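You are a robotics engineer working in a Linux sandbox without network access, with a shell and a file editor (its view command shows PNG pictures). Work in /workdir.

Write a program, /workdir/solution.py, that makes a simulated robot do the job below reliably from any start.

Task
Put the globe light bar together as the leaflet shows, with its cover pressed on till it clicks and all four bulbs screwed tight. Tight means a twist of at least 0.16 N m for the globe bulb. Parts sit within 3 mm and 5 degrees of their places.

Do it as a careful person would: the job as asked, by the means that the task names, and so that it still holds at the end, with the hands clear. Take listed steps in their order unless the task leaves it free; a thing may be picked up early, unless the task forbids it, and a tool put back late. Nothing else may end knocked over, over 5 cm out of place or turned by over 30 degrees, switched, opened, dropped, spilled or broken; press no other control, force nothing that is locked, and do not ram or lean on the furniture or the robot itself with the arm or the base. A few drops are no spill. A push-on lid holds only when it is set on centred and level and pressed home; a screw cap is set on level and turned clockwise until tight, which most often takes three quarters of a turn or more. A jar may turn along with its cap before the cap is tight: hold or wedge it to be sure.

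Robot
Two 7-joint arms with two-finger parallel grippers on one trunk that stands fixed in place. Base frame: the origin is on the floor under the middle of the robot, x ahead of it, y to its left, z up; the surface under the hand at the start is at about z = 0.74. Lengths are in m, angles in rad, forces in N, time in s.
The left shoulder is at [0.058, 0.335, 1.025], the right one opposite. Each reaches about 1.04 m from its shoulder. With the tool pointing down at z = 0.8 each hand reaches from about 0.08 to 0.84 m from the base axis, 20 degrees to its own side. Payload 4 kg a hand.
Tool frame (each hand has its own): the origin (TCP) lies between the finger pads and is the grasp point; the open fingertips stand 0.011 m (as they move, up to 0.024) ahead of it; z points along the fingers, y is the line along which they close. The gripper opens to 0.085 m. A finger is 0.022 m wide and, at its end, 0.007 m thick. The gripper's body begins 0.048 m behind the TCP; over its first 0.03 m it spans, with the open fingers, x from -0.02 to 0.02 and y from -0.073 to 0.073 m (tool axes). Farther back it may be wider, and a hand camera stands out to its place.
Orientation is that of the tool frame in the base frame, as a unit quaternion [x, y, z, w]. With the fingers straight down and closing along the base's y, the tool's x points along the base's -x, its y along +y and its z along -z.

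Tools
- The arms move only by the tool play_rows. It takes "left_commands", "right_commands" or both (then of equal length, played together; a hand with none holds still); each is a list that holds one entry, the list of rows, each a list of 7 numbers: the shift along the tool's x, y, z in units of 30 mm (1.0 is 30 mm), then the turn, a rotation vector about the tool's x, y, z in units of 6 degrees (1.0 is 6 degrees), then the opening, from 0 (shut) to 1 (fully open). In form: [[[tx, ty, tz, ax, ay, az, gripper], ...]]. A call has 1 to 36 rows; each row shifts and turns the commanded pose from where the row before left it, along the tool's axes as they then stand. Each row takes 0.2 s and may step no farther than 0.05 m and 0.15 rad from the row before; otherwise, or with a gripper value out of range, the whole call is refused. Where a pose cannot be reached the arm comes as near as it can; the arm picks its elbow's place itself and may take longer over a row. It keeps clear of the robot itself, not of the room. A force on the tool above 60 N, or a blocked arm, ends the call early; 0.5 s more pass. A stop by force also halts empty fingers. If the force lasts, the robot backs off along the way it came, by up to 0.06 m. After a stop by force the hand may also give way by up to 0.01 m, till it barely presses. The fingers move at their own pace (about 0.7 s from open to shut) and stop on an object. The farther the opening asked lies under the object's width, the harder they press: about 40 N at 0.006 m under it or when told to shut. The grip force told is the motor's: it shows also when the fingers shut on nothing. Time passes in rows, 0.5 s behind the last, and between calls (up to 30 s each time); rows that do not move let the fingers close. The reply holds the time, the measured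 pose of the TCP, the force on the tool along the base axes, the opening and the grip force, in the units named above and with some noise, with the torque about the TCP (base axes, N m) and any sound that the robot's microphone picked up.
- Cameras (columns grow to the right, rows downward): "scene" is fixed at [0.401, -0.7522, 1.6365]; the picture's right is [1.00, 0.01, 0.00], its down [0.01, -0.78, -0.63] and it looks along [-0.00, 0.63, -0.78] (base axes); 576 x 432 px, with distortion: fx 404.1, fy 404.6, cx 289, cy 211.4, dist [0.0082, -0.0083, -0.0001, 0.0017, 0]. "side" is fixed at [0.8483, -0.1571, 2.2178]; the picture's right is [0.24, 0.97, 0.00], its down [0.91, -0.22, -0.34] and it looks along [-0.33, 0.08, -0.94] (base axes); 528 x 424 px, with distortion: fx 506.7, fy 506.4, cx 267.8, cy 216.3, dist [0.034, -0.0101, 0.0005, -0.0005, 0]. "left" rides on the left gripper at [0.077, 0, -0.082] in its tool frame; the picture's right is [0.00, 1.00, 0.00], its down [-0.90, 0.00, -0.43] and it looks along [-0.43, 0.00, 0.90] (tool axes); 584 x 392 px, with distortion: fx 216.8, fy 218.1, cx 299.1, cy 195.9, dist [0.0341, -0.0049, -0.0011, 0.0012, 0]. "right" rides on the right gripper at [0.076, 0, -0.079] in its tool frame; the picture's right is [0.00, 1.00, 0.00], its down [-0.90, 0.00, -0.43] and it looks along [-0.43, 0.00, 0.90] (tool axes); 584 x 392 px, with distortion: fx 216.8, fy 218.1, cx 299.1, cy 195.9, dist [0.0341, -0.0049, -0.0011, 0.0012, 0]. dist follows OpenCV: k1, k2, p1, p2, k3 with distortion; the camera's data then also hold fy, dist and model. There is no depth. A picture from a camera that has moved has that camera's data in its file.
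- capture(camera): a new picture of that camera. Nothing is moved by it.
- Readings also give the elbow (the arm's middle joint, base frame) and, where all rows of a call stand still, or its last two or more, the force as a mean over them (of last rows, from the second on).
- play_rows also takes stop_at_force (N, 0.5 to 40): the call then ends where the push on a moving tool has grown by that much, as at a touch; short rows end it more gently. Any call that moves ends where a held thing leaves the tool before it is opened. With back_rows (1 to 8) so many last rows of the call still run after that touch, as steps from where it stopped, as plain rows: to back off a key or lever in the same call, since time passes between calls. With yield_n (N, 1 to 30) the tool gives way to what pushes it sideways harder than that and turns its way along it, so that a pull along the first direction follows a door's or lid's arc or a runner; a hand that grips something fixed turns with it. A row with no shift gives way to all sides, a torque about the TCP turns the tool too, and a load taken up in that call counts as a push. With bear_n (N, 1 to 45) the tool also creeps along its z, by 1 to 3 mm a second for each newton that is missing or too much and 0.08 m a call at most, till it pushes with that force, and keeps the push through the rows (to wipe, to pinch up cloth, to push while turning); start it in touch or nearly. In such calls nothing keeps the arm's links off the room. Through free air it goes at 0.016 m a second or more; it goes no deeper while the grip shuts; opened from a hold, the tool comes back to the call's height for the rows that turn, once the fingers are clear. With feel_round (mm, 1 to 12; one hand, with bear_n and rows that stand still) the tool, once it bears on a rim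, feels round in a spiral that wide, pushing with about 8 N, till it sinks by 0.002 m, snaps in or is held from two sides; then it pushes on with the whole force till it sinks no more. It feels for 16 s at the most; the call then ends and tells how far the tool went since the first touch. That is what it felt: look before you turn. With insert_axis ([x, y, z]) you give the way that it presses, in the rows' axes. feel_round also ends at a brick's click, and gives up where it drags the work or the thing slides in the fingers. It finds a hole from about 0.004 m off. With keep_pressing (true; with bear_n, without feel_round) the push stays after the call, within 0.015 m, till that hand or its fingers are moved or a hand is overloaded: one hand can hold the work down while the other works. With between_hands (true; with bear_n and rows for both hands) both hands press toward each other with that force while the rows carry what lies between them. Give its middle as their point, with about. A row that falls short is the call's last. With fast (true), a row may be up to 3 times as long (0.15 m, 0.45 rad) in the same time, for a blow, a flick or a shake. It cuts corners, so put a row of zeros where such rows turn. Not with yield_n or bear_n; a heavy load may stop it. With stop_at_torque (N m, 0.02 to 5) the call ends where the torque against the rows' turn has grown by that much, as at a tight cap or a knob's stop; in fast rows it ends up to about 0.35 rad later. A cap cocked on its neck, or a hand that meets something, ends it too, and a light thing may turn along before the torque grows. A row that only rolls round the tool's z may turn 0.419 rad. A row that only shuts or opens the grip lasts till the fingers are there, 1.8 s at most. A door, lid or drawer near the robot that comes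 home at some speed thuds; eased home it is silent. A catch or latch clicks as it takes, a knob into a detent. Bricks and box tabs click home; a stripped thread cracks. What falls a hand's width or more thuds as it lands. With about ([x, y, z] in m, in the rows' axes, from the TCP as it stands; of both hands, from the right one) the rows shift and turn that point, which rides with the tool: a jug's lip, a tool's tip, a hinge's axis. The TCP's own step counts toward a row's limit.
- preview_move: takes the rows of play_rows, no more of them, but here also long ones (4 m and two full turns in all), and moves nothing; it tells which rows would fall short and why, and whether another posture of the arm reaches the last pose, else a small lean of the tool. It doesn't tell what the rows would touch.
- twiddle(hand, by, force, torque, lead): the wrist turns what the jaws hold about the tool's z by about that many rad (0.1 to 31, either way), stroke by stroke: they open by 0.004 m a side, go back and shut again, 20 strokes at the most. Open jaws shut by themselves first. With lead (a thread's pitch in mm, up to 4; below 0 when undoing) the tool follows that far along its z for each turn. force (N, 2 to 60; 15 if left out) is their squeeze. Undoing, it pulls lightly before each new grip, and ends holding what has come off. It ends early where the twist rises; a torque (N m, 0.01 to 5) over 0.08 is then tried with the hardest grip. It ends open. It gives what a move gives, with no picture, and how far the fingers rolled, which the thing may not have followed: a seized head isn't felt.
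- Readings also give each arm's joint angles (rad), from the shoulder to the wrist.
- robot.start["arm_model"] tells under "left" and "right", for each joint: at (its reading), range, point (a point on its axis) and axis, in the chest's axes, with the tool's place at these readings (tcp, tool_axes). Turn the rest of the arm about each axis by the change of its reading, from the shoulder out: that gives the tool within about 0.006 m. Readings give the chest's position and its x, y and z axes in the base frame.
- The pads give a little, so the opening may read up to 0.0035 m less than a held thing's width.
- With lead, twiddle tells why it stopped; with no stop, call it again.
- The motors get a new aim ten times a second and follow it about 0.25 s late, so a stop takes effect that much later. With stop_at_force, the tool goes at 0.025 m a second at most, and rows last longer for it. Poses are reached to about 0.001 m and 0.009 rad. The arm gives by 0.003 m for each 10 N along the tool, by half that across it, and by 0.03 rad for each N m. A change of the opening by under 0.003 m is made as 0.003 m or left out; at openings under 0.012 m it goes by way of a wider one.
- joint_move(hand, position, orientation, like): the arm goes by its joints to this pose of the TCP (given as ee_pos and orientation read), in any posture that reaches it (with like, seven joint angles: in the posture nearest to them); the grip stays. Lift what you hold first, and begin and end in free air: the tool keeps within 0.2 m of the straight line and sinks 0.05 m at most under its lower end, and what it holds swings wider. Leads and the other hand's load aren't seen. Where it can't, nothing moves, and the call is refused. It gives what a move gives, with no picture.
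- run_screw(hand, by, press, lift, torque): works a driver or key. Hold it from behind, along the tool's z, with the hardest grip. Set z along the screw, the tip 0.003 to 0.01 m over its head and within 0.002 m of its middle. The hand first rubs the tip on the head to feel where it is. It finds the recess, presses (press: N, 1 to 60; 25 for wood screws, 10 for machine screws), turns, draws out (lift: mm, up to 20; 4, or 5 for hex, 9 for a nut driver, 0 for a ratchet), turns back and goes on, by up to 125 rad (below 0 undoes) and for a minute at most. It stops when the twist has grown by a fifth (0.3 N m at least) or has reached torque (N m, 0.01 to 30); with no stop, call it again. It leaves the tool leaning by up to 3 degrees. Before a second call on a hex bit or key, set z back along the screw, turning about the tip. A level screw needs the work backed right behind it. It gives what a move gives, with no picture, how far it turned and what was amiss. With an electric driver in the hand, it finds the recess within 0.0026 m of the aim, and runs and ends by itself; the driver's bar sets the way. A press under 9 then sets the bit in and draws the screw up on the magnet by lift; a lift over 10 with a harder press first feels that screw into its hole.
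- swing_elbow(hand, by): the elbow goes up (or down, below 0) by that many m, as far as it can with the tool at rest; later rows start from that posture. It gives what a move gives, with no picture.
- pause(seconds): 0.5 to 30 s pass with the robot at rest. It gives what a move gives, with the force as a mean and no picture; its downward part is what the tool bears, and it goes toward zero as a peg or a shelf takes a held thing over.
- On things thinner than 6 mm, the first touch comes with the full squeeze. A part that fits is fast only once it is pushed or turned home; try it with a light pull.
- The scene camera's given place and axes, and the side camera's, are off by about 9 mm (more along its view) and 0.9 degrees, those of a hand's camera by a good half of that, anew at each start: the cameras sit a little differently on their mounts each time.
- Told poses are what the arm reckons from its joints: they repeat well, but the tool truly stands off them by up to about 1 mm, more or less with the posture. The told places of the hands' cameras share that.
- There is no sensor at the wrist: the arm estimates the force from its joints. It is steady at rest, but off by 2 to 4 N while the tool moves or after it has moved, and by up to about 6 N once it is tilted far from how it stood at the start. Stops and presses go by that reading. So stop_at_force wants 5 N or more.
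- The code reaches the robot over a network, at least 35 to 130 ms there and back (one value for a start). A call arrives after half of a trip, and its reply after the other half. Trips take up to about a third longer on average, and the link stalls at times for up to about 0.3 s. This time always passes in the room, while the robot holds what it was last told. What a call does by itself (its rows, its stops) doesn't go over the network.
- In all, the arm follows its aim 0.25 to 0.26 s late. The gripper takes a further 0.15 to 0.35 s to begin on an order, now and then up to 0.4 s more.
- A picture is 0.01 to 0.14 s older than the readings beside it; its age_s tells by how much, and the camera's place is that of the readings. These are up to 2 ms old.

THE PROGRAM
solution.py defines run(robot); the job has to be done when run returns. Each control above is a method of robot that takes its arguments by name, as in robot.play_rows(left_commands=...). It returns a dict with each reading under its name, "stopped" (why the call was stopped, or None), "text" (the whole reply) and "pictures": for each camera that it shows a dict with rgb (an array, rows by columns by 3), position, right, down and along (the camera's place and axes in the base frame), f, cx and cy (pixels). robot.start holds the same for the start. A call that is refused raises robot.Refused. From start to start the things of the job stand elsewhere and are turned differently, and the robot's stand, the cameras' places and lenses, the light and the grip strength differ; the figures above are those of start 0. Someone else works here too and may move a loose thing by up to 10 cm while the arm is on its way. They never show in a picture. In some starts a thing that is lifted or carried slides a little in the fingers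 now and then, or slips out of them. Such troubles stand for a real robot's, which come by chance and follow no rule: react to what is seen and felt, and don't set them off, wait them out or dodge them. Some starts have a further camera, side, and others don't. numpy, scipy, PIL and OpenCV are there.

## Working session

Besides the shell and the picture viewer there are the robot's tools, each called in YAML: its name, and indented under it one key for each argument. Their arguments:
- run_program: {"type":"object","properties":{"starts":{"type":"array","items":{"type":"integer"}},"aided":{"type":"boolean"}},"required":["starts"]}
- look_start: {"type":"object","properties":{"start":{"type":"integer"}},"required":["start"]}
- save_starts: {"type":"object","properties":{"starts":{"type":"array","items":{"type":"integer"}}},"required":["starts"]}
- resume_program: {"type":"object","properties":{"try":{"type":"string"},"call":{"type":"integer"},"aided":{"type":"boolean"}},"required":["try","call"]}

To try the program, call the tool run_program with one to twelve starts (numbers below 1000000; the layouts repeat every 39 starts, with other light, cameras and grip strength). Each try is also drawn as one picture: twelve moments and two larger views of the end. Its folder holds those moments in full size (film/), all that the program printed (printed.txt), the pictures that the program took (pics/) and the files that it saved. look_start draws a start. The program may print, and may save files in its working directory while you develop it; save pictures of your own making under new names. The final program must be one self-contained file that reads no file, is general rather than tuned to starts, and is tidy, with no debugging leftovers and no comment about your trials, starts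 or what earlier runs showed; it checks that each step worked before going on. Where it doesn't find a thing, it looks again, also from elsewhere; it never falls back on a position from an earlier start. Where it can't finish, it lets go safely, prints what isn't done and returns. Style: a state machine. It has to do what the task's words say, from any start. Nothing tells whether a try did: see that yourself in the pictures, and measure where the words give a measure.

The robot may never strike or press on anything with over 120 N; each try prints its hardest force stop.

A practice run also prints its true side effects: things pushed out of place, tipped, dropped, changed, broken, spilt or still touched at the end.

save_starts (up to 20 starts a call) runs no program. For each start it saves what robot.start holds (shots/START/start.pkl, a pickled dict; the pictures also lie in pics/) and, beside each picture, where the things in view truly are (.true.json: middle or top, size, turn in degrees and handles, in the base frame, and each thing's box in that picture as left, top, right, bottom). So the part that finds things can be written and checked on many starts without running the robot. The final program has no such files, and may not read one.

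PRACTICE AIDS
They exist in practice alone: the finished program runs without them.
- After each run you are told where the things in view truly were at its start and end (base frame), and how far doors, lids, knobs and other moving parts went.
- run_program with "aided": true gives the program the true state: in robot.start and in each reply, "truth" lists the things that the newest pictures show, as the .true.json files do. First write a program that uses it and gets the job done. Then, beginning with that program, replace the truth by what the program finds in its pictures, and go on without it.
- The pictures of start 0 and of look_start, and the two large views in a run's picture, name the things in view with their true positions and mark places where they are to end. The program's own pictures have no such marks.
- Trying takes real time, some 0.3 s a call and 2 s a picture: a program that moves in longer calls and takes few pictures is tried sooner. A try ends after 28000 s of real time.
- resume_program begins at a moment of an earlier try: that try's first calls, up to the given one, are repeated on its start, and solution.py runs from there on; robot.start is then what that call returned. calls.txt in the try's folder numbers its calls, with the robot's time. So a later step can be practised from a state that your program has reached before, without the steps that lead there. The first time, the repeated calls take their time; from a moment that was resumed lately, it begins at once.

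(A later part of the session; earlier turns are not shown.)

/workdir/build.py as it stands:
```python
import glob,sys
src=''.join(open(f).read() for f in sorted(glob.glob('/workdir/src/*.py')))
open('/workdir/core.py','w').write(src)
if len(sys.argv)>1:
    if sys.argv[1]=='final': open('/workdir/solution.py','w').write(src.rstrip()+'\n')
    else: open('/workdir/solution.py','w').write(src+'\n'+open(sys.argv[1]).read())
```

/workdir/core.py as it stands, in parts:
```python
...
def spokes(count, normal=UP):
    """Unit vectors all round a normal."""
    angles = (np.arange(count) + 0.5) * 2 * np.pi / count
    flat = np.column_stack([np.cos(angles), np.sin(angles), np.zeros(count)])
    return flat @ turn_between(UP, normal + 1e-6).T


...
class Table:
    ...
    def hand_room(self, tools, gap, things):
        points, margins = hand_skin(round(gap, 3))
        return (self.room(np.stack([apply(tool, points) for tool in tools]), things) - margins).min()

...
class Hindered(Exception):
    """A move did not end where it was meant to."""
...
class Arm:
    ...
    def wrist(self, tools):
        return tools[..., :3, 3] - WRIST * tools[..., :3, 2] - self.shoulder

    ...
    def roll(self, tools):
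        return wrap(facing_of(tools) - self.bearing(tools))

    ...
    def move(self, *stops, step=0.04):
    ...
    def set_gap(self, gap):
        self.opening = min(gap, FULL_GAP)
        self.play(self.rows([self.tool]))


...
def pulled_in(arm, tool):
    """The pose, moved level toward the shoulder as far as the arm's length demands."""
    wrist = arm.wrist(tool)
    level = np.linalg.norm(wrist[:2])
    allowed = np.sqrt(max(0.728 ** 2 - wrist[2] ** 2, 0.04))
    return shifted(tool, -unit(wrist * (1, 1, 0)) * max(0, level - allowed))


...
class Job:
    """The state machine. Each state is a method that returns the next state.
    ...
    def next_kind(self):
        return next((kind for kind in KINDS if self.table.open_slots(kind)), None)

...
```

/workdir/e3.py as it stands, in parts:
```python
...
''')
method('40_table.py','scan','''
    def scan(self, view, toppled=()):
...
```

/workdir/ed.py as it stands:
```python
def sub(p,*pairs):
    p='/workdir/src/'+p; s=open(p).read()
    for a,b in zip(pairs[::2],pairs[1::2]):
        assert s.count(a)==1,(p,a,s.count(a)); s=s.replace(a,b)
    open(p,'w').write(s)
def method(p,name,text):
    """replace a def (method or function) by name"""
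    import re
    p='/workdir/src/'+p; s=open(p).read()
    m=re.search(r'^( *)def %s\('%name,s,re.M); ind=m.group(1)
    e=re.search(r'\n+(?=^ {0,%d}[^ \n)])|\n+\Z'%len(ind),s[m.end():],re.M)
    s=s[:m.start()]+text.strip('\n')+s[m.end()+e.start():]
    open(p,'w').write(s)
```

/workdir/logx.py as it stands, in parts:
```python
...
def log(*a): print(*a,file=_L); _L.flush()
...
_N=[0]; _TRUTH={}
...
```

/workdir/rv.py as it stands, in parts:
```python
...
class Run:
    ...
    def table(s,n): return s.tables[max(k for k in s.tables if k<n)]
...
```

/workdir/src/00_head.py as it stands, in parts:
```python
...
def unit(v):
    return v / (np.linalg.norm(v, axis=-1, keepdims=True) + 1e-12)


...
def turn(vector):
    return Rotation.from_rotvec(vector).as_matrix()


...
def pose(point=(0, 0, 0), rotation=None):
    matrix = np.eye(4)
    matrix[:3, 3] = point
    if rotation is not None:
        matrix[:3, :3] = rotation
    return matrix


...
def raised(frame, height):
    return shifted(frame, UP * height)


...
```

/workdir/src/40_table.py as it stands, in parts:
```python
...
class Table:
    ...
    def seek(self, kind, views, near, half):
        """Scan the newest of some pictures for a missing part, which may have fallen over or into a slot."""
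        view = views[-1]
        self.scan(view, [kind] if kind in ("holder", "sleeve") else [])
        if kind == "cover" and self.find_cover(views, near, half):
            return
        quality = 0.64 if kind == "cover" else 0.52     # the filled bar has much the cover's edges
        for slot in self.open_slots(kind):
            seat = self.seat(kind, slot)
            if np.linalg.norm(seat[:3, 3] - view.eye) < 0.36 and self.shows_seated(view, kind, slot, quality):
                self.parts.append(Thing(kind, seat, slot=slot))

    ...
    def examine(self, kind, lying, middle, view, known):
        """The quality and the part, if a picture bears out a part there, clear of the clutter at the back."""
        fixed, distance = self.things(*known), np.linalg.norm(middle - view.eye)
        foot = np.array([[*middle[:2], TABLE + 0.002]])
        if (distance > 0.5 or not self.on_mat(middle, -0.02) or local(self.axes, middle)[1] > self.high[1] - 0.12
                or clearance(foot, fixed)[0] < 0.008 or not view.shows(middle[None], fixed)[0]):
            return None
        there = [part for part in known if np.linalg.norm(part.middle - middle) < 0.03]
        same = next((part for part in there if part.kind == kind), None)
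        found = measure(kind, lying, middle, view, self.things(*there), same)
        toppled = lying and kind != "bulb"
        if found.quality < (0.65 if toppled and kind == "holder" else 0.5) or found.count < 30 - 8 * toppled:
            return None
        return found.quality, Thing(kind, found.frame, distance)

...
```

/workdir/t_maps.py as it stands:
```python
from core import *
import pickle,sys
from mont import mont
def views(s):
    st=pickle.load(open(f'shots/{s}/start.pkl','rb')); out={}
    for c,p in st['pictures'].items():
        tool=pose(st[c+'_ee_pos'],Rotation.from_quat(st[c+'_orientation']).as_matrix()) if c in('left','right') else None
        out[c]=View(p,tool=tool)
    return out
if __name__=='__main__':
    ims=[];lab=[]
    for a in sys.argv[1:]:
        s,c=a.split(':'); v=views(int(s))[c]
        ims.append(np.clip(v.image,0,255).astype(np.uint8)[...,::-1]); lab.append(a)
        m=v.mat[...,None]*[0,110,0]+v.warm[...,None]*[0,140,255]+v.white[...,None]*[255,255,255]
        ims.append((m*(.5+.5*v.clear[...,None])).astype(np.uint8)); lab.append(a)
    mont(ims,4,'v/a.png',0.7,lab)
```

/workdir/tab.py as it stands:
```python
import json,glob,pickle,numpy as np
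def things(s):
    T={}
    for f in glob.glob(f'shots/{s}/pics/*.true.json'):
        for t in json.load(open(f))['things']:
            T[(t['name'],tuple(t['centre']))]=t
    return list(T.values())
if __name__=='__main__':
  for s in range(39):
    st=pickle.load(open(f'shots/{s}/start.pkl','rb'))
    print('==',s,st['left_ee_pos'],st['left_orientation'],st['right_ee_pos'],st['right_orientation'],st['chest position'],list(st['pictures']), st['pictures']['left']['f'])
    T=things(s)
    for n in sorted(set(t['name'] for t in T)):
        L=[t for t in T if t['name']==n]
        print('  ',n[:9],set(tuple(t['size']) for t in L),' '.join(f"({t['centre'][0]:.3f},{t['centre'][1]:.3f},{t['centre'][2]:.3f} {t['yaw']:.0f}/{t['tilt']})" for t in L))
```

```bash
cd /workdir && cat src/60_plan.py logx.py; diff logx.py logi.py
```

```text
# ------------------------------------------------------------------ planning

SPINS = np.arange(24) * np.pi / 12
LEANS = {"holder": (0, -0.2, 0.2, -0.4, 0.4, -0.6, 0.6, -0.8),
         "cover": (0, -0.15, 0.15, -0.3, 0.3),
         "sleeve": (0, -0.2, 0.2, -0.4, 0.4, -0.6, 0.6, -0.8),
         "bulb": (-0.6, -0.45, -0.75, -0.3, -0.9)}
WIDE, NARROW = 0.012, 0.006     # by how much the fingers open beyond a part's width


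@dataclass
class Plan:
    arm: Arm
    part: Thing
    grasp: np.ndarray       # the tool in the part's frame
    goal: np.ndarray        # the part's frame when it is let go
    slot: int               # None where it is only put down elsewhere
    cost: float

    @property
    def width(self):
        return width_of(self.part.kind, self.grasp)

    @property
    def pick(self):
        return self.part.frame @ self.grasp

    @property
    def place(self):
        return self.goal @ self.grasp


def width_of(kind, grasp):
    """What the pads span: a part's length where they are on its ends, else its width."""
    on_ends = kind != "bulb" and abs(grasp[2, 1]) > 0.7
    return 2 * KINDS[kind].middle if on_ends else KINDS[kind].width


def grasps_of(part, leans=None):
    """Tool poses in a part's frame from which it can be mounted, the pads on its sides."""
    kind, up = KINDS[part.kind], part.frame[2, :3]
    first = np.arctan2(up[1], up[0]) if abs(up[2]) < 0.9 else 0.0
    spins, places = SPINS, [np.zeros(3)]
    if part.kind == "cover":
        spins = (0, np.pi)
        places = [(x, 0, z) for x in (0, -0.012, 0.012, -0.024, 0.024) for z in (0, 0.005)]
    elif part.toppled:
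        places = [up * higher + UP * 0.002 for higher in (0.003, 0.0055, 0.007)]
        spins = [side + aslant for side in (0, np.pi) for aslant in ((0, -0.25, 0.25) if leans else (0,))]
    grasps = np.array([pose(UP * kind.grip + place, turn(UP * (first + spin)) @ FINGERS_DOWN)
                       @ pose(rotation=turn(Y_AXIS * lean)) @ pose(-UP * kind.behind)
                       for place in places for lean in leans or LEANS[part.kind] for spin in spins])
    tools = part.frame @ grasps
    return grasps[(np.abs(tools[:, 2, 1]) < 0.3) & (tools[:, 2, 2] < -0.4)]


def any_grasps_of(part):
    """Grasps that do for moving a part: a globe can be taken from any side but its neck's."""
    if part.toppled:
        by_sides = grasps_of(part, (-0.6, -0.8, 0.8, -1.2, 1.2, -1.57, 1.57, -1.9, 1.9))
        return np.concatenate([by_sides, end_grasps(part)])
    if part.kind != "bulb":
        return grasps_of(part)
    grasps = inverse(part.frame) @ pose(part.point) @ globe_grasps()
    return grasps[(np.abs(grasps[:, 2, 1]) < 0.57) & (grasps[:, 2, 2] < 0.6)]


def end_grasps(part):
    """Tool poses in a toppled part's frame with the pads on its two ends."""
    kind, up = KINDS[part.kind], unit(part.frame[2, :3] * (1, 1, 0))
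    plumb = pose(UP * kind.middle + 0.005 * up, np.column_stack([np.cross(up, UP), UP, -up]))
    return np.array([plumb @ pose(rotation=turn(UP * spin) @ turn(Y_AXIS * lean)) @ pose(-UP * kind.behind)
                     for spin in (0, np.pi) for lean in (0, -0.3, 0.3, -0.6, 0.6)])


@functools.lru_cache(maxsize=None)
def globe_grasps():
    """Tool poses round a globe at the origin, from above and aslant, deep and shallow."""
    directions = [-UP] + [way * np.sin(tilt) - UP * np.cos(tilt)
                          for tilt in (0.25, 0.5, 0.75) for way in spokes(8)]
    tools = np.array([aimed(-behind * direction, direction, facing)
                      for behind in (0.007, 0.014) for direction in directions for facing in SPINS])
    return tools[np.abs(tools[:, 2, 1]) < 0.45]


def turned_copies(frame, count):
    """The frame in that many turns about the vertical through its origin."""
    return np.array([pose(frame[:3, 3], turn(UP * 2 * np.pi * k / count) @ frame[:3, :3])
                     for k in range(count)])


def crowding(table, tool, width, things, slack=0.0):
    """The cost of how near the hand comes to things on its way down, and the opening to use."""
    near = [thing for thing in things
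            if np.linalg.norm(thing.point - tool[:3, 3]) < EXTENT[thing.kind] + 0.3]
    way = [tool, raised(tool, 0.025), raised(tool, HOVER)]
    for gap, penalty in ((width + WIDE, 0), (width + NARROW, 2)):
        room = table.hand_room(way, gap, near) + table.slack + slack
        if room > 0.0025 - 0.001 * penalty:
            return penalty + 0.006 / np.clip(room, 0.002, 0.012), gap
        if room < -0.003:
            break
    return np.inf, gap


def plans_for(table, arm, part, grasps, goals, slot=None, ignore=(), most=5):
    """The best ways for an arm to take a part to one of these goal frames."""
    things = table.things(part, *ignore)
    picks, places = part.frame @ grasps, goals[:, None] @ grasps
    held_at = (grasps @ pose(UP * KINDS[part.kind].behind))[:, :3, 3] - UP * KINDS[part.kind].grip
    cost = (arm.strain(picks, HOVER) + arm.strain(places, HOVER) + 60 * np.linalg.norm(held_at, axis=1)
            + 0.1 * np.abs(arm.roll(picks) - arm.roll(arm.tool))
            + 0.1 * np.abs(arm.roll(places) - arm.roll(picks))
            + min(part.failures, 2) * np.sin(facing_of(picks) + 2.4 * part.failures))   # try other sides
    crowded, plans = {}, []
    for index in np.argsort(cost, axis=None):
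        g, k = np.unravel_index(index, cost.shape)
        total = cost[g, k]
        if total == np.inf or (len(plans) >= most and total + 1 > plans[most - 1].cost):
            break
        for tool in (picks[k], places[g, k]):
            key = (np.round(tool, 3) + 0.0).tobytes()
            if key not in crowded and total < np.inf:
                crowded[key] = crowding(table, tool, width_of(part.kind, grasps[k]), things)[0]
            total += crowded.get(key, 0)
        if total < np.inf:
            plans = sorted(plans + [Plan(arm, part, grasps[k], goals[g], slot, total)],
                           key=lambda plan: plan.cost)
    return plans[:most]


def mounting_plans(table, arm, part, ignore=()):
    """Ways to put a part into the open slot that lies nearest to the arm and can be served."""
    if part.kind == "holder" and part.toppled:
        return []       # it has to be stood up first, to be gripped true
    seats = {slot: table.seat(part.kind, slot) for slot in table.open_slots(part.kind)}
    for slot in sorted(seats, key=lambda slot: np.linalg.norm(seats[slot][:3, 3] - arm.shoulder)):
        goals = turned_copies(seats[slot], KINDS[part.kind].turns)
        plans = plans_for(table, arm, part, grasps_of(part), goals, slot, ignore)
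        if plans:
            return plans
    return []


def free_spots(table, part, arm):
    """Places on the bare mat with room all round, those handiest for the arm first."""
    spots = apply(table.axes, table.cells[::2, ::2][table.bare[::2, ::2]]) + UP * 0.002
    spots = spots[table.on_mat(spots, 0.06) & (local(table.axes, spots)[:, 1] < 0.2)]
    room = np.min([thing.distance(spots) - 0.02 * (thing.kind in ("bar", "leaflet"))
                   for thing in table.things(part)], 0)
    reach = np.linalg.norm((spots - arm.shoulder)[:, :2], axis=1)
    worth = (np.minimum(room, 0.085) - 0.15 * np.maximum(np.abs(reach - 0.47) - 0.1, 0)
             - 0.02 * np.linalg.norm(spots - part.point, axis=1))
    chosen = []
    for k in np.argsort(-worth):
        if room[k] > 0.04 and all(np.linalg.norm(spots[k] - spot) > 0.06 for spot in chosen):
            chosen.append(spots[k])
    return [np.array([*spot[:2], TABLE]) for spot in chosen]


def lying_frames(part, spot, count):
    """Frames for a part laid on its side at a spot, with the same side up as now."""
    rotation, slope = part.frame[:3, :3], KINDS[part.kind].slope
    axis = unit(rotation[:, 2] * (1, 1, 0)) * np.cos(slope) + UP * np.sin(slope)
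    middle = pose(spot + UP * KINDS[part.kind].rest, turn_between(rotation[:, 2], axis) @ rotation)
    return turned_copies(middle, count) @ pose(-UP * KINDS[part.kind].middle)


def resting_frames(table, part, spot, arm, lying):
    """How a part may be left at a spot: upright, or on its side as is handy for the arm."""
    things = table.things(part)
    frames = lying_frames(part, spot, 16) if lying else turned_copies(pose(spot), 24)
    frames = frames[[clearance(apply(frame, part_skin(part.kind)), things).min() > 0.02 for frame in frames]]
    if part.kind == "bulb":
        return frames[unit(frames[:, :2, 2]) @ unit((arm.shoulder - spot)[:2]) > 0.3]
    laid = [Thing(part.kind, frame) for frame in frames]
    return frames[[not lying or can_take(table, arm, thing, grasps_of(thing), things, 2.3) for thing in laid]]


def relay_plans(table, arms, part):
    """Ways to put a part down where the arm that is best placed for an open slot can take it."""
    seats = [table.seat(part.kind, slot)[:3, 3] for slot in table.open_slots(part.kind)]
    server = min(arms, key=lambda arm: 0.15 * np.linalg.norm(part.point - arm.shoulder) + min(
        max(np.linalg.norm(seat - arm.shoulder), 0.68) for seat in seats))
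    things = table.things(part)
    for lying in (False, True) if part.toppled else (part.kind == "bulb",):
        grasps = any_grasps_of(part) if lying else grasps_of(part)
        able = [arm for arm in arms if can_take(table, arm, part, grasps, things)]
        for spot in free_spots(table, part, server)[:20] if able else ():
            goals = resting_frames(table, part, spot, server, lying)
            plans = [plan for arm in able for plan in plans_for(table, arm, part, grasps, goals)]
            if plans:
                return sorted(plans, key=lambda plan: plan.cost)
    return []


def can_take(table, arm, part, grasps, things, strain=np.inf):
    return any(crowding(table, part.frame @ grasp, width_of(part.kind, grasp), things)[0] < np.inf
               for grasp in grasps[arm.strain(part.frame @ grasps, HOVER) < strain])


def in_the_way(table, arms, part):
    """Whether a part lies where the cover goes, or will be shut in once the bar is filled."""
    if table.bar.distance(part.point) > 0.1:
        return False
    flat = apply(part.frame, part_skin(part.kind)) * (1, 1, 0) + UP * (TABLE + 0.01)
    if Thing("cover", table.seat("cover", 0)).distance(flat).min() < 0.002:
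        return True
    kinds = list(KINDS)[:list(KINDS).index(part.kind) + 1]
    filled = [Thing(kind, table.seat(kind, slot)) for kind in kinds for slot in range(KINDS[kind].count)]
    return not any(can_take(table, arm, part, any_grasps_of(part), table.fixtures() + filled) for arm in arms)


def route(table, arm, start, goal, load=None):
    """Stops from start to goal, at the lowest height at which hand and load clear everything."""
    things = table.things() if load is None else table.things(load.part)
    points, margins = hand_skin(round(arm.gap, 2))
    if load is not None:
        carried = local(load.grasp, part_skin(load.part.kind))
        points, margins = np.vstack([points, carried]), np.append(margins, np.zeros(len(carried)))
    if apart(start, goal) < 0.012 and angle_of(inverse(start) @ goal) < 0.1:
        return [goal]
    lowest = max(start[2, 3], goal[2, 3])
    best = (-np.inf, None)
    for rise, inward in itertools.product((0, 0.025, 0.05, 0.08, 0.12), (0, 0.1, 0.2)):
        ends = [raised(end, lowest + rise - end[2, 3]) for end in (start, goal)]
        if inward:
            way = arm.glide(*ends)
            middle = way[len(way) // 2]
            ends.insert(1, shifted(middle, -inward * table.axes[:3, 1]))
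        ends = [pulled_in(arm, end) for end in ends]
        way = np.array([ends[0], *arm.path(ends[1:], start=ends[0])])
        swept = np.stack([apply(tool, points) for tool in way])
        room = min((table.room(swept, things) - margins).min(), swept[..., 2].min() - TABLE - 0.042)
        stops = [end for end in ends if min(apart(end, start), apart(end, goal)) > 0.004] + [goal]
        if room > 0.012:
            return stops
        best = max(best, (room, stops), key=lambda item: item[0])
    if best[0] < 0.002:
        raise Unreachable("no clear way")
    return best[1]


def pulled_in(arm, tool):
    """The pose, moved level toward the shoulder as far as the arm's length demands."""
    wrist = arm.wrist(tool)
    level = np.linalg.norm(wrist[:2])
    allowed = np.sqrt(max(0.728 ** 2 - wrist[2] ** 2, 0.04))
    return shifted(tool, -unit(wrist * (1, 1, 0)) * max(0, level - allowed))


def viewpoint(table, arm, point, distance, facings):
    """A clear, reachable pose with the tool pointing at a point from that distance."""
    outward = unit((point - arm.shoulder) * (1, 1, 0))
    for tilt in np.arange(0, 0.75, 0.1):
        direction = outward * np.sin(tilt) - UP * np.cos(tilt)
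        for facing in facings:
            tool = aimed(point - distance * direction, direction, facing)
            if arm.strain(tool, 0.02) < np.inf and table.hand_room([tool], FULL_GAP, table.things()) > 0.02:
                return tool
    return None



# ---- development logging
import time as _t, pickle as _p, traceback as _tb
_L=open('log.txt','w'); _T0=_t.time()
def log(*a): print(*a,file=_L); _L.flush()
def mm(v): return ' '.join('%.1f'%(x*1000) for x in np.ravel(v))
def fr(f): return mm(f[:3,3])+' y%.1f t%.1f'%(np.degrees(yaw_of(f) if tilt_of(f)<.5 else np.arctan2(-f[1,2],-f[0,2])),np.degrees(tilt_of(f)))
_STD=('time','left_','right_','chest','left joints','right joints','stopped in')
_N=[0]; _TRUTH={}
class _R:
    def __init__(s,r): s.r=r; s.start=r.start; s.Refused=r.Refused; s.t=0
    def __getattr__(s,n):
        def f(**k):
            t=_t.time()
            try: r=getattr(s.r,n)(**k)
            except s.Refused as e: log('   REFUSED',n,e); raise
            _N[0]+=1; dt=_t.time()-t
            if n=='capture':
                log('   #%d capture %s'%(_N[0],k['camera']),*[l for l in r['text'].split('\n') if 'heard' in l]); _TRUTH[_N[0]]=r.get('truth')
            elif n=='preview_move': log('   #%d preview %.1fs'%(_N[0],dt),r['text'][:230])
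            else:
                h=k.get('hand') or ('left' if 'left_commands' in k else 'right'); s.t=r['time']
                x=[l for l in r['text'].split('\n') if not l.startswith(_STD)]
                T=pose(r[h+'_ee_pos'],Rotation.from_quat(r[h+'_orientation']).as_matrix())
                log('   #%d %s %s%s t%.0f %.1fs'%(_N[0],h[0],n[:4],len(k[h+'_commands'][0]) if n=='play_rows' else '',r['time'],dt),mm(T[:3,3]),'f%.0f t%.0f'%(np.degrees(facing_of(T)),np.degrees(np.arccos(min(1,-T[2,2])))),'F',r[h+'_wrist_force'],'gap',mm(r[h+'_finger_gap']),'J',r[h+'_joint angles'][4:],{a:b for a,b in k.items() if 'comm' not in a and a!='hand'} or '',' | '.join(x)[:300],'STOP:'+r['stopped'][:110] if r['stopped'] and n=='play_rows' else '')
            return r
        return f
_fit=fit
def fit(kind,frame,views,spread,others=(),pivot=None):
    r=_fit(kind,frame,views,spread,others,pivot)
    import sys
    who=sys._getframe(1).f_code.co_name
    if who not in('measure','<listcomp>','<genexpr>','measure_bulb'):
        ax=frame if pivot is None else pivot; d=Rotation.from_matrix(ax[:3,:3].T@r.frame[:3,:3]@frame[:3,:3].T@ax[:3,:3]).as_rotvec(degrees=True)
        log('      fit',who,kind,'q%.2f n%d'%(r.quality,r.count),'d',mm((r.frame-frame)[:3,3]@ax[:3,:3]),'r',d.round(1))
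        if len(views)==1 and who!='calibrate': overlay(kind,r.frame,views[0],others,'%s_%d'%(who,int(1000*max(spread[:3]))))
    return r
def overlay(kind,f,v,others,tag):
    im=cv2.resize(np.clip(v.image,0,255).astype(np.uint8)[...,::-1],None,fx=2,fy=2,interpolation=cv2.INTER_CUBIC)
    px=Trace(kind,f,v,others,3).pixels
    if not len(px): return
    for q in px: cv2.circle(im,tuple(int(x) for x in np.round((q+.5)*2-.5)),1,(0,0,255),-1)
    lo=np.maximum(0,px.min(0)*2-50).astype(int); hi=(px.max(0)*2+50).astype(int)
    cv2.imwrite('ov_%03d_%s_%s.jpg'%(_N[0],kind,tag),im[lo[1]:hi[1],lo[0]:hi[0]])
_cal=calibrate
def calibrate(views,bar):
    r=_cal(views,bar)
    log('   CAL',None if r is None else (mm(r[0][:3,3]),mm(Rotation.from_matrix(r[0][:3,:3]).as_rotvec()),fr(r[1]))); return r
_look=Arm.look; _LOOKS={}
def look(self):
    v=_look(self); _LOOKS[_N[0]]=(self.side,self.mount,self.tool,self.gap); return v
Arm.look=look
_TABLES={}
def _wrap(name):
    f=getattr(Job,name)
    def g(self):
        p=self.plan
        log('==',name,'#%d real %.0f'%(_N[0],_t.time()-_T0),*(() if name!='reach' else (p.arm.side,p.part.kind,fr(p.part.frame),'slot',p.slot,'cost %.1f'%p.cost,'goal',fr(p.goal))))
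        if self.table: _TABLES[_N[0]]=(name,[(q.kind,q.frame,q.slot) for q in self.table.things()],p and (p.part.kind,p.part.frame,p.grasp,p.slot))
        if name=='choose':
            log('   loose:','; '.join(q.kind[0]+'~'*int(q.toppled)+' '+' '.join('%.0f'%(x*1000) for x in q.point[:2]) for q in self.table.loose()))
            _p.dump((self.table,[(a.mount,a.reply) for a in self.arms],self.clicked,self.arm.side),open('snap_%03d.pkl'%_N[0],'wb')) if SNAP else 0
        return f(self)
    g.__name__=name; setattr(Job,name,g)
SNAP=False
_NAME={'holder':'porcelain lampholder','cover':'chrome cover','sleeve':'brass sleeve','bulb':'globe bulb'}
_MID={'holder':.022,'cover':.0105,'sleeve':.013,'bulb':-.0135}
_lal=Job.look_at_load
def look_at_load(self):
    v=_lal(self); p=self.plan.part; T=_TRUTH.get(_N[0])
    if T:
        T=T['things'] if isinstance(T,dict) else T
        c=apply(p.frame,UP*_MID[p.kind]); L=[t for t in T if t['name']==_NAME[p.kind]]
        if L:
            t=min(L,key=lambda t:np.linalg.norm(t['centre']-c))
            log('      truth-est',p.kind,mm(t['centre']-c),'tilt %s est %.0f'%(t['tilt'],np.degrees(tilt_of(p.frame))),'yaw %s est %.1f'%(t['yaw'],np.degrees(yaw_of(p.frame))))
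    return v
Job.look_at_load=look_at_load
for _n in 'locate survey choose search reach look_round grip carry insert check take_back put_down press tighten recover finish'.split(): _wrap(_n)
def run(robot):
    try: Job(_R(robot)).run()
    except Exception: log(_tb.format_exc()); print(_tb.format_exc()[-600:])
    _p.dump((_LOOKS,_TABLES,_TRUTH),open('state.pkl','wb'))
    print('calls',_N[0],'real %.0f'%(_t.time()-_T0))
79a80,95
> 
> _NO=[[0.375, -0.03, 0.9869], [0.5329, 0.1067, 1.0214], [0.459, 0.2911, 1.033], [0.5277, 0.3382, 1.0057], [0.5306, 0.3968, 1.0412], [0.479, 0.2568, 1.0592]]
> _carry=Job.carry; _CNT={}
> def carry(self):
>     p=self.plan; k=p.part.kind; e=list(self.robot.start['left_ee_pos']); _CNT[k]=_CNT.get(k,0)+1
>     rng=np.random.default_rng(int(abs(e[0]*1e4+e[1]*1e7)))
>     when={'holder':rng.integers(1,5),'sleeve':rng.integers(1,5),'bulb':rng.integers(1,5),'cover':rng.integers(1,3)}
>     if e not in _NO and _CNT[k]==when[k]:
>         a=self.arm; log('== inject #%d'%_N[0]); h=rng.uniform(.04,.07,4)[list(KINDS).index(k)]
>         g=pulled_in(a,raised(a.tool,h))
>         if k in('holder','sleeve'):
>             c=[g@pose(rotation=turn(v)) for v in rng.permutation(np.array([(.6,0,0),(-.6,0,0),(0,.6,0),(0,-.6,0)]))]
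>             g=next((t for t in c if a.strain(t)<9 and self.table.hand_room([t],a.gap,self.table.things(p.part))>.01),g)
>         a.move(pulled_in(a,raised(a.tool,h)),g,step=.02); a.set_gap(a.gap+.012); raise Hindered('injected drop')
>     return _carry(self)
> carry.__name__='carry'; Job.carry=carry
```

```bash
cd /workdir && python3 - <<'E'
from ed import *
sub('40_table.py',
'''        quality = 0.64 if kind == "cover" else 0.52     # the filled bar has much the cover's edges
''','''        quality = {"holder": 0.58, "cover": 0.64}.get(kind, 0.52)      # the bar has much the same edges
''',
'''        if found.quality < (0.65 if toppled and kind == "holder" else 0.5) or found.count < 30 - 8 * toppled:
            return None
''','''        unlikely = toppled and kind == "holder" and not (same and same.toppled)
        if found.quality < (0.62 if unlikely else 0.5) or found.count < 30 - 8 * toppled:
            return None
''')
E
python3 build.py; cat t_plan2.py; (time timeout 500 python3 t_plan2.py) 2>&1 | tail -20
```

```text
from t_maps import *
from tab import things
import time,sys
B=pickle.load(open('bars.pkl','rb'))
NAME={'holder':'lampholder','sleeve':'sleeve','bulb':'globe bulb','cover':'cover'}
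BU=pickle.load(open('bulbs.pkl','rb'))
class R:
    class Refused(Exception): pass
rng=np.random.default_rng(1)
for s in map(int,sys.argv[1:]) if len(sys.argv)>1 else range(39):
    r=R(); r.start=pickle.load(open(f'shots/{s}/start.pkl','rb')); job=Job(r)
    F,K,L=B[s]; T=job.table=Table(F,L)
    for a in job.arms: a.mount=np.eye(4); a.tool=a.home
    if s==3: job.arms[1].mount=None
    for t in things(s):
        for k,n in NAME.items():
            if n in t['name']:
                c=np.array(t['centre']); y=np.radians(t['yaw'])
                if k=='bulb': f=min(BU[s],key=lambda f:np.linalg.norm(f[:3,3]-c))
                else: f=flat_pose(*c[:2],TABLE,y)
                T.parts.append(Thing(k,f))
    for k in ('holder','sleeve'):
        for p in T.loose(k)[:2]:
            for _ in range(20):
                f=lying_frame(k,p.point+rng.normal(size=3)*.02,rng.uniform(0,6.3))
                if clearance(apply(f,part_skin(k)),T.things(p)).min()>.002: p.frame=f; break
    for v in views(s).values(): T.map_mat(v)
    t0=time.time(); out=[]; n=len(T.parts)
    for it in range(30):
        kind=next((k for k in KINDS if T.open_slots(k) and T.loose(k)),None)
        if kind is None: break
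        plan=None
        for plans in job.options(kind,[a for a in job.arms if a.mount is not None]):
            for p in plans:
                try:
                    route(T,p.arm,p.arm.tool,raised(p.pick,HOVER)); route(T,p.arm,raised(p.pick,HOVER),raised(p.place,HOVER),p); plan=p; break
                except Hindered: out.append('H')
            if plan: break
        if plan is None: out.append('STUCK '+kind+str([local(F,p.point)[:2].round(2).tolist() for p in T.loose(kind)])); break
        out.append(f"{plan.arm.side[0]}{plan.part.kind[0].upper()}{'~'*int(plan.part.toppled)}{'*' if plan.slot is None else ''}{plan.cost:.0f}")
        plan.arm.tool=raised(plan.place,HOVER); job.arm=plan.arm; plan.part.frame=plan.goal; plan.part.slot=plan.slot
        if plan.part.kind=='bulb' and plan.slot is not None:
            plan.part.frame=raised(plan.goal,-.008); tl=np.array([aimed(plan.goal[:3,3]+UP*.007,-UP,f) for f in SPINS])
            if min(a.strain(tl).min() for a in job.arms)==np.inf: out.append('NOTWIST')
        elif plan.part.kind=='bulb':
            plan.part.frame=bulb_frame(plan.goal[:3,3],-unit(plan.goal[:3,2]*(1,1,0))*.934-UP*.358)
        plan.part.failures+=.7
        for a in job.arms:
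            if a is not plan.arm: a.tool=a.home
    print(s,n,'%.0fs'%(time.time()-t0),' '.join(out))
    if 'STUCK' in out[-1] and 0:
        part=T.loose(kind)[0]; print('  base dir in bar frame',(-part.frame[:3,2]@F[:3,:3]).round(2),'at',local(F,part.point).round(3),'leaf',local(L,part.point).round(3),'open',T.open_slots(kind),'inway',in_the_way(T,job.arms,part))
        for a in job.arms:
            P=part.frame@any_grasps_of(part); st=a.strain(P,HOVER); P=P[st<9]
            if not len(P): continue
            r=[T.hand_room([p],.056,T.things(part)) for p in P]; p=P[np.argmax(r)]
            print('  ',a.side,len(P),'best room %.1f'%(max(r)*1e3),'facing',np.degrees(facing_of(p)).round(),'z',p[:3,2].round(2),{t.kind+str(t.slot):round(1000*T.hand_room([p],.056,[t])) for t in T.things(part) if T.hand_room([p],.056,[t])<min(.003,T.hand_room([p],.056,[]))},'none %.1f'%(1e3*T.hand_room([p],.056,[])),can_take(T,a,part,T.things(part)))
23 13 2s lB*1 rH2 rH2 lH~*6 lH1 lH~*3 lH~*7 lH1 lC1 rS1 rS1 lS~6 lS~*2 lS~5 lB5 lB5 rB4 lB4
24 13 2s rB*3 rH1 rH2 lH~*6 lH1 lH~*7 lH~*7 lH0 lC2 rS1 rS1 lS~*2 lS~6 lS~*2 lS~6 lB3 rB4 lB*2 lB4 rB*2 rB4
25 13 2s rH1 rH2 lH~*4 lH~*7 lH0 lH~*8 lH1 lC2 rS1 rS3 lS~*2 lS~6 lS~*2 lS~5 lB4 lB3 lB9 rB3
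26 13 2s lB*3 rB*4 rH2 rH2 lH~*3 lH~*6 lH0 STUCK holder[[-0.19, 0.08]]
27 13 2s lB*3 rH2 rH2 lH~*2 lH~*2 lH~*6 lH0 lH~*6 lH0 rC2 rS2 rS3 lS~*1 lS~5 lS~*1 lS~5 lB4 rB3 lB10 lB*4 lB4
28 13 2s rH2 rH2 lH~*2 lH~*7 lH0 lH~*2 lH~*6 lH0 lC1 lS~6 rS1 rS2 lS~6 lB5 lB3 rB3 rB5
29 13 2s rH2 rH2 lH~*3 lH~*6 lH0 lH~*7 lH1 rC1 rS1 rS1 lS~*3 lS~5 lS~*4 rS~5 rB8 rB3 lB3 lB4
30 13 2s rH2 rH4 lH~*2 lH~*7 lH0 lH~*4 lH~*7 lH0 lC1 rS1 rS1 lS~10 lS~*1 lS~6 lB3 rB4 rB9 rB*1 rB4
31 13 6s rH2 rH1 lH~*2 lH~*2 lH~*6 lH0 lH~*7 lH0 lC2 rS2 rS1 lS~*1 lS~6 lS~*1 lS~6 rB4 rB4 rB*5 rB10 lB*1 lB3
32 13 2s lB*3 rH1 rH1 lH~*7 lH1 lH~*5 lH~*7 lH1 lC2 lS3 rS4 rS~5 lS~*2 lS~5 lB4 rB4 rB*3 rB4 lB*4 lB4
33 13 2s lB*3 rH1 rH2 lH~*2 lH~*2 lH~*7 lH0 lH~*7 lH0 lC2 rS1 rS~6 rS3 rS~7 rB8 lB4 lB4 rB*2 rB4
34 13 2s rH2 rH2 lH~*2 lH~*2 lH~*2 lH~*7 lH0 lH~*8 lH-0 lC1 rS1 rS2 lS~7 lS~*2 lS~6 lB4 rB4 rB3 lB*2 lB4
35 13 1s rH1 rH2 lH~*2 lH~*2 lH~*6 lH0 H H H H H STUCK holder[[-0.38, -0.05]]
36 13 3s lB*2 rH2 rH2 lH~*2 lH~*2 lH~*7 lH0 lH~*6 lH0 lC1 lS1 rS1 lS~7 lS~*1 lS~6 lB3 lB4 rB4 rB4
37 13 2s rH2 rH2 lH~*11 lH1 lH~*2 lH~*8 lH0 lC1 rS1 rS1 lS~*2 lS~6 lS~*2 lS~5 lB3 lB4 rB6 rB5
38 13 2s rH2 rH2 lH~*2 lH~*8 lH0 lH~*8 lH1 lC1 lS2 rS1 rS~10 lS~6 lB8 lB4 rB9 rB9

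real	1m39.675s
user	1m37.578s
sys	0m0.270s
```

```bash
cd /workdir && cat t_plan.py; cat brief.py
```

```text
from t_maps import *
from tab import things
import time,sys
B=pickle.load(open('bars.pkl','rb'))
NAME={'holder':'lampholder','sleeve':'sleeve','bulb':'globe bulb','cover':'cover'}
BU=pickle.load(open('bulbs.pkl','rb'))
class R:
    class Refused(Exception): pass
rng=np.random.default_rng(1)
for s in map(int,sys.argv[1:]) if len(sys.argv)>1 else range(39):
    r=R(); r.start=pickle.load(open(f'shots/{s}/start.pkl','rb')); job=Job(r)
    F,K,L=B[s]; T=job.table=Table(F,L)
    for a in job.arms: a.mount=np.eye(4); a.tool=a.home
    if s==3: job.arms[1].mount=None
    for t in things(s):
        for k,n in NAME.items():
            if n in t['name']:
                c=np.array(t['centre']); y=np.radians(t['yaw'])
                if k=='bulb': f=min(BU[s],key=lambda f:np.linalg.norm(f[:3,3]-c))
                else: f=flat_pose(*c[:2],TABLE,y)
                T.parts.append(Thing(k,f))
    for v in views(s).values(): T.map_mat(v)
    t0=time.time(); out=[]; n=len(T.parts)
    for it in range(30):
        kind=next((k for k in KINDS if T.open_slots(k) and T.loose(k)),None)
        if kind is None: break
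        plan=None
        for plans in job.options(kind,[a for a in job.arms if a.mount is not None]):
            for p in plans:
                try:
                    route(T,p.arm,p.arm.tool,raised(p.pick,HOVER)); route(T,p.arm,raised(p.pick,HOVER),raised(p.place,HOVER),p); plan=p; break
                except Hindered: out.append('H')
            if plan: break
        if plan is None: out.append('STUCK '+kind+str([local(F,p.point)[:2].round(2).tolist() for p in T.loose(kind)])); break
        out.append(f"{plan.arm.side[0]}{plan.part.kind[0].upper()}{'*' if plan.slot is None else ''}{plan.cost:.0f}")
        plan.arm.tool=raised(plan.place,HOVER); job.arm=plan.arm; plan.part.frame=plan.goal; plan.part.slot=plan.slot
        if plan.part.kind=='bulb' and plan.slot is not None:
            plan.part.frame=raised(plan.goal,-.008); tl=np.array([aimed(plan.goal[:3,3]+UP*.007,-UP,f) for f in SPINS])
            if min(a.strain(tl).min() for a in job.arms)==np.inf: out.append('NOTWIST')
        elif plan.part.kind=='bulb':
            plan.part.frame=bulb_frame(plan.goal[:3,3],-unit(plan.goal[:3,2]*(1,1,0))*.934-UP*.358)
        plan.part.failures+=.7
        for a in job.arms:
            if a is not plan.arm: a.tool=a.home
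    print(s,n,'%.0fs'%(time.time()-t0),' '.join(out))
    if 'STUCK' in out[-1] and len(sys.argv)>1:
        part=T.loose(kind)[0]; print('  base dir in bar frame',(-part.frame[:3,2]@F[:3,:3]).round(2),'at',local(F,part.point).round(3),'leaf',local(L,part.point).round(3),'open',T.open_slots(kind),'inway',in_the_way(T,job.arms,part))
        for a in job.arms:
            P=part.frame@any_grasps_of(part); st=a.strain(P,HOVER); P=P[st<9]
            if not len(P): continue
            r=[T.hand_room([p],.056,T.things(part)) for p in P]; p=P[np.argmax(r)]
            print('  ',a.side,len(P),'best room %.1f'%(max(r)*1e3),'facing',np.degrees(facing_of(p)).round(),'z',p[:3,2].round(2),{t.kind+str(t.slot):round(1000*T.hand_room([p],.056,[t])) for t in T.things(part) if T.hand_room([p],.056,[t])<min(.003,T.hand_room([p],.056,[]))},'none %.1f'%(1e3*T.hand_room([p],.056,[])),can_take(T,a,part,T.things(part)))
import sys,re
for d in sys.argv[1:]:
    d=d if d.startswith('runs') else 'runs/'+d
    out=[];print('##',d[5:],open(d+'/printed.txt').read().strip().replace('\n',' / ')[:400]); st=''; cal=[]
    for l in open(d+'/log.txt'):
        l=l.rstrip(); w=l.split()
        if not w: continue
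        if l.startswith('=='):
            st=w[1]
            if st=='reach': out.append('|%s %s%s%s'%(w[2],w[5][0].upper(),w[6][0],w[13].replace('None','>'))); 
            elif st=='carry': out.append('^')
            elif st not in('choose','grip','insert','check','locate','survey','put_down','tighten'): out.append('[%s%s]'%(st,w[2]))
        elif w[0]=='fit':
            q=float(w[3][1:])
            if w[1]=='check' and q<.45 or w[1]=='seat_in' and q<.5: out.append('%s%.2f'%(w[1][0].upper(),q))
        elif w[0]=='truth-est':
            if w[1]!='bulb' and max(abs(float(x)) for x in w[2:5])>2.2: out.append('ERR(%s)'%','.join(w[2:5]))
        elif 'CAL' in l: cal.append(re.findall(r'y-?[\d.]+|None',l)[-1])
        elif 'preview' in l:
            if 'every row' not in l: out.append('noprev')
        elif 'stop_at_force' in l and st=='insert': out.append('v')
        elif ' twid ' in l: out.append('t%.0f'%float(re.search(r'rolled: (-?[\d.]+)',l).group(1))+('!' if 'torque asked' in l else '?' if 'stopped' in l else ''))
        elif 'STOP' in l and not (st in('press','put_down') and 'as much as was asked' in l): out.append('STOP'+w[0])
        elif 'REFUSED' in l or 'Error' in l: out.append('!!'+l.strip()[:100])
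        if 'heard' in l: out.append(re.search(r'heard: *(\w+)',l).group(1).upper()+(re.search(r"bear_n': (\d+)",l).group(1) if 'bear_n' in l else w[0]))
    s=' '.join(out); s=re.sub(r'(?<=[\^v]) v','v',s); s=re.sub(r'(?<=[\^v]) v','v',s).replace(' ^','^')
    print(' '.join(cal),s)
```

```bash
cd /workdir && cp logx.py logt.py && cat >> logt.py <<'E'

_carry=Job.carry; _CNT={}
def carry(self):
    p=self.plan; k=p.part.kind; a=self.arm
    if k in('holder','sleeve') and not p.part.toppled and p.slot is not None and not getattr(p.part,'hit',0):
        _CNT[k]=_CNT.get(k,0)+1
        if _CNT[k] in ((1,4) if k=='holder' else (1,3)):
            things=self.table.things(p.part); best=None
            for h in (.03,.04,.05,.06,.07):
                for ax in np.random.default_rng(_N[0]).permutation(spokes(12)):
                    f=raised(pose(p.part.point,turn(ax*(1.0 if k=='holder' else 1.25))@p.part.frame[:3,:3]),h); t=f@p.grasp
                    w=a.wrist(t)
                    if .3<np.linalg.norm(w)<.7 and abs(a.roll(t))<2.6 and -t[2,2]>.28 and self.table.hand_room([t],a.gap+.012,things)>.012 and t[:3,2]@unit(w*(1,1,0))>0: best=t; break
                if best is not None: break
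            if best is not None:
                log('== inject #%d'%_N[0],h)
                a.move(pulled_in(a,raised(a.tool,.08)),raised(best,.06),best,step=.02); a.set_gap(a.gap+.012); raise Hindered('injected drop')
    return _carry(self)
carry.__name__='carry'; Job.carry=carry
_choose=Job.choose
def choose(self):
    return self.finish if self.next_kind()=='bulb' else _choose(self)
choose.__name__='choose'; Job.choose=choose
E
python3 build.py logt.py && python3 -c "import solution"
```

```text
(no output)
```

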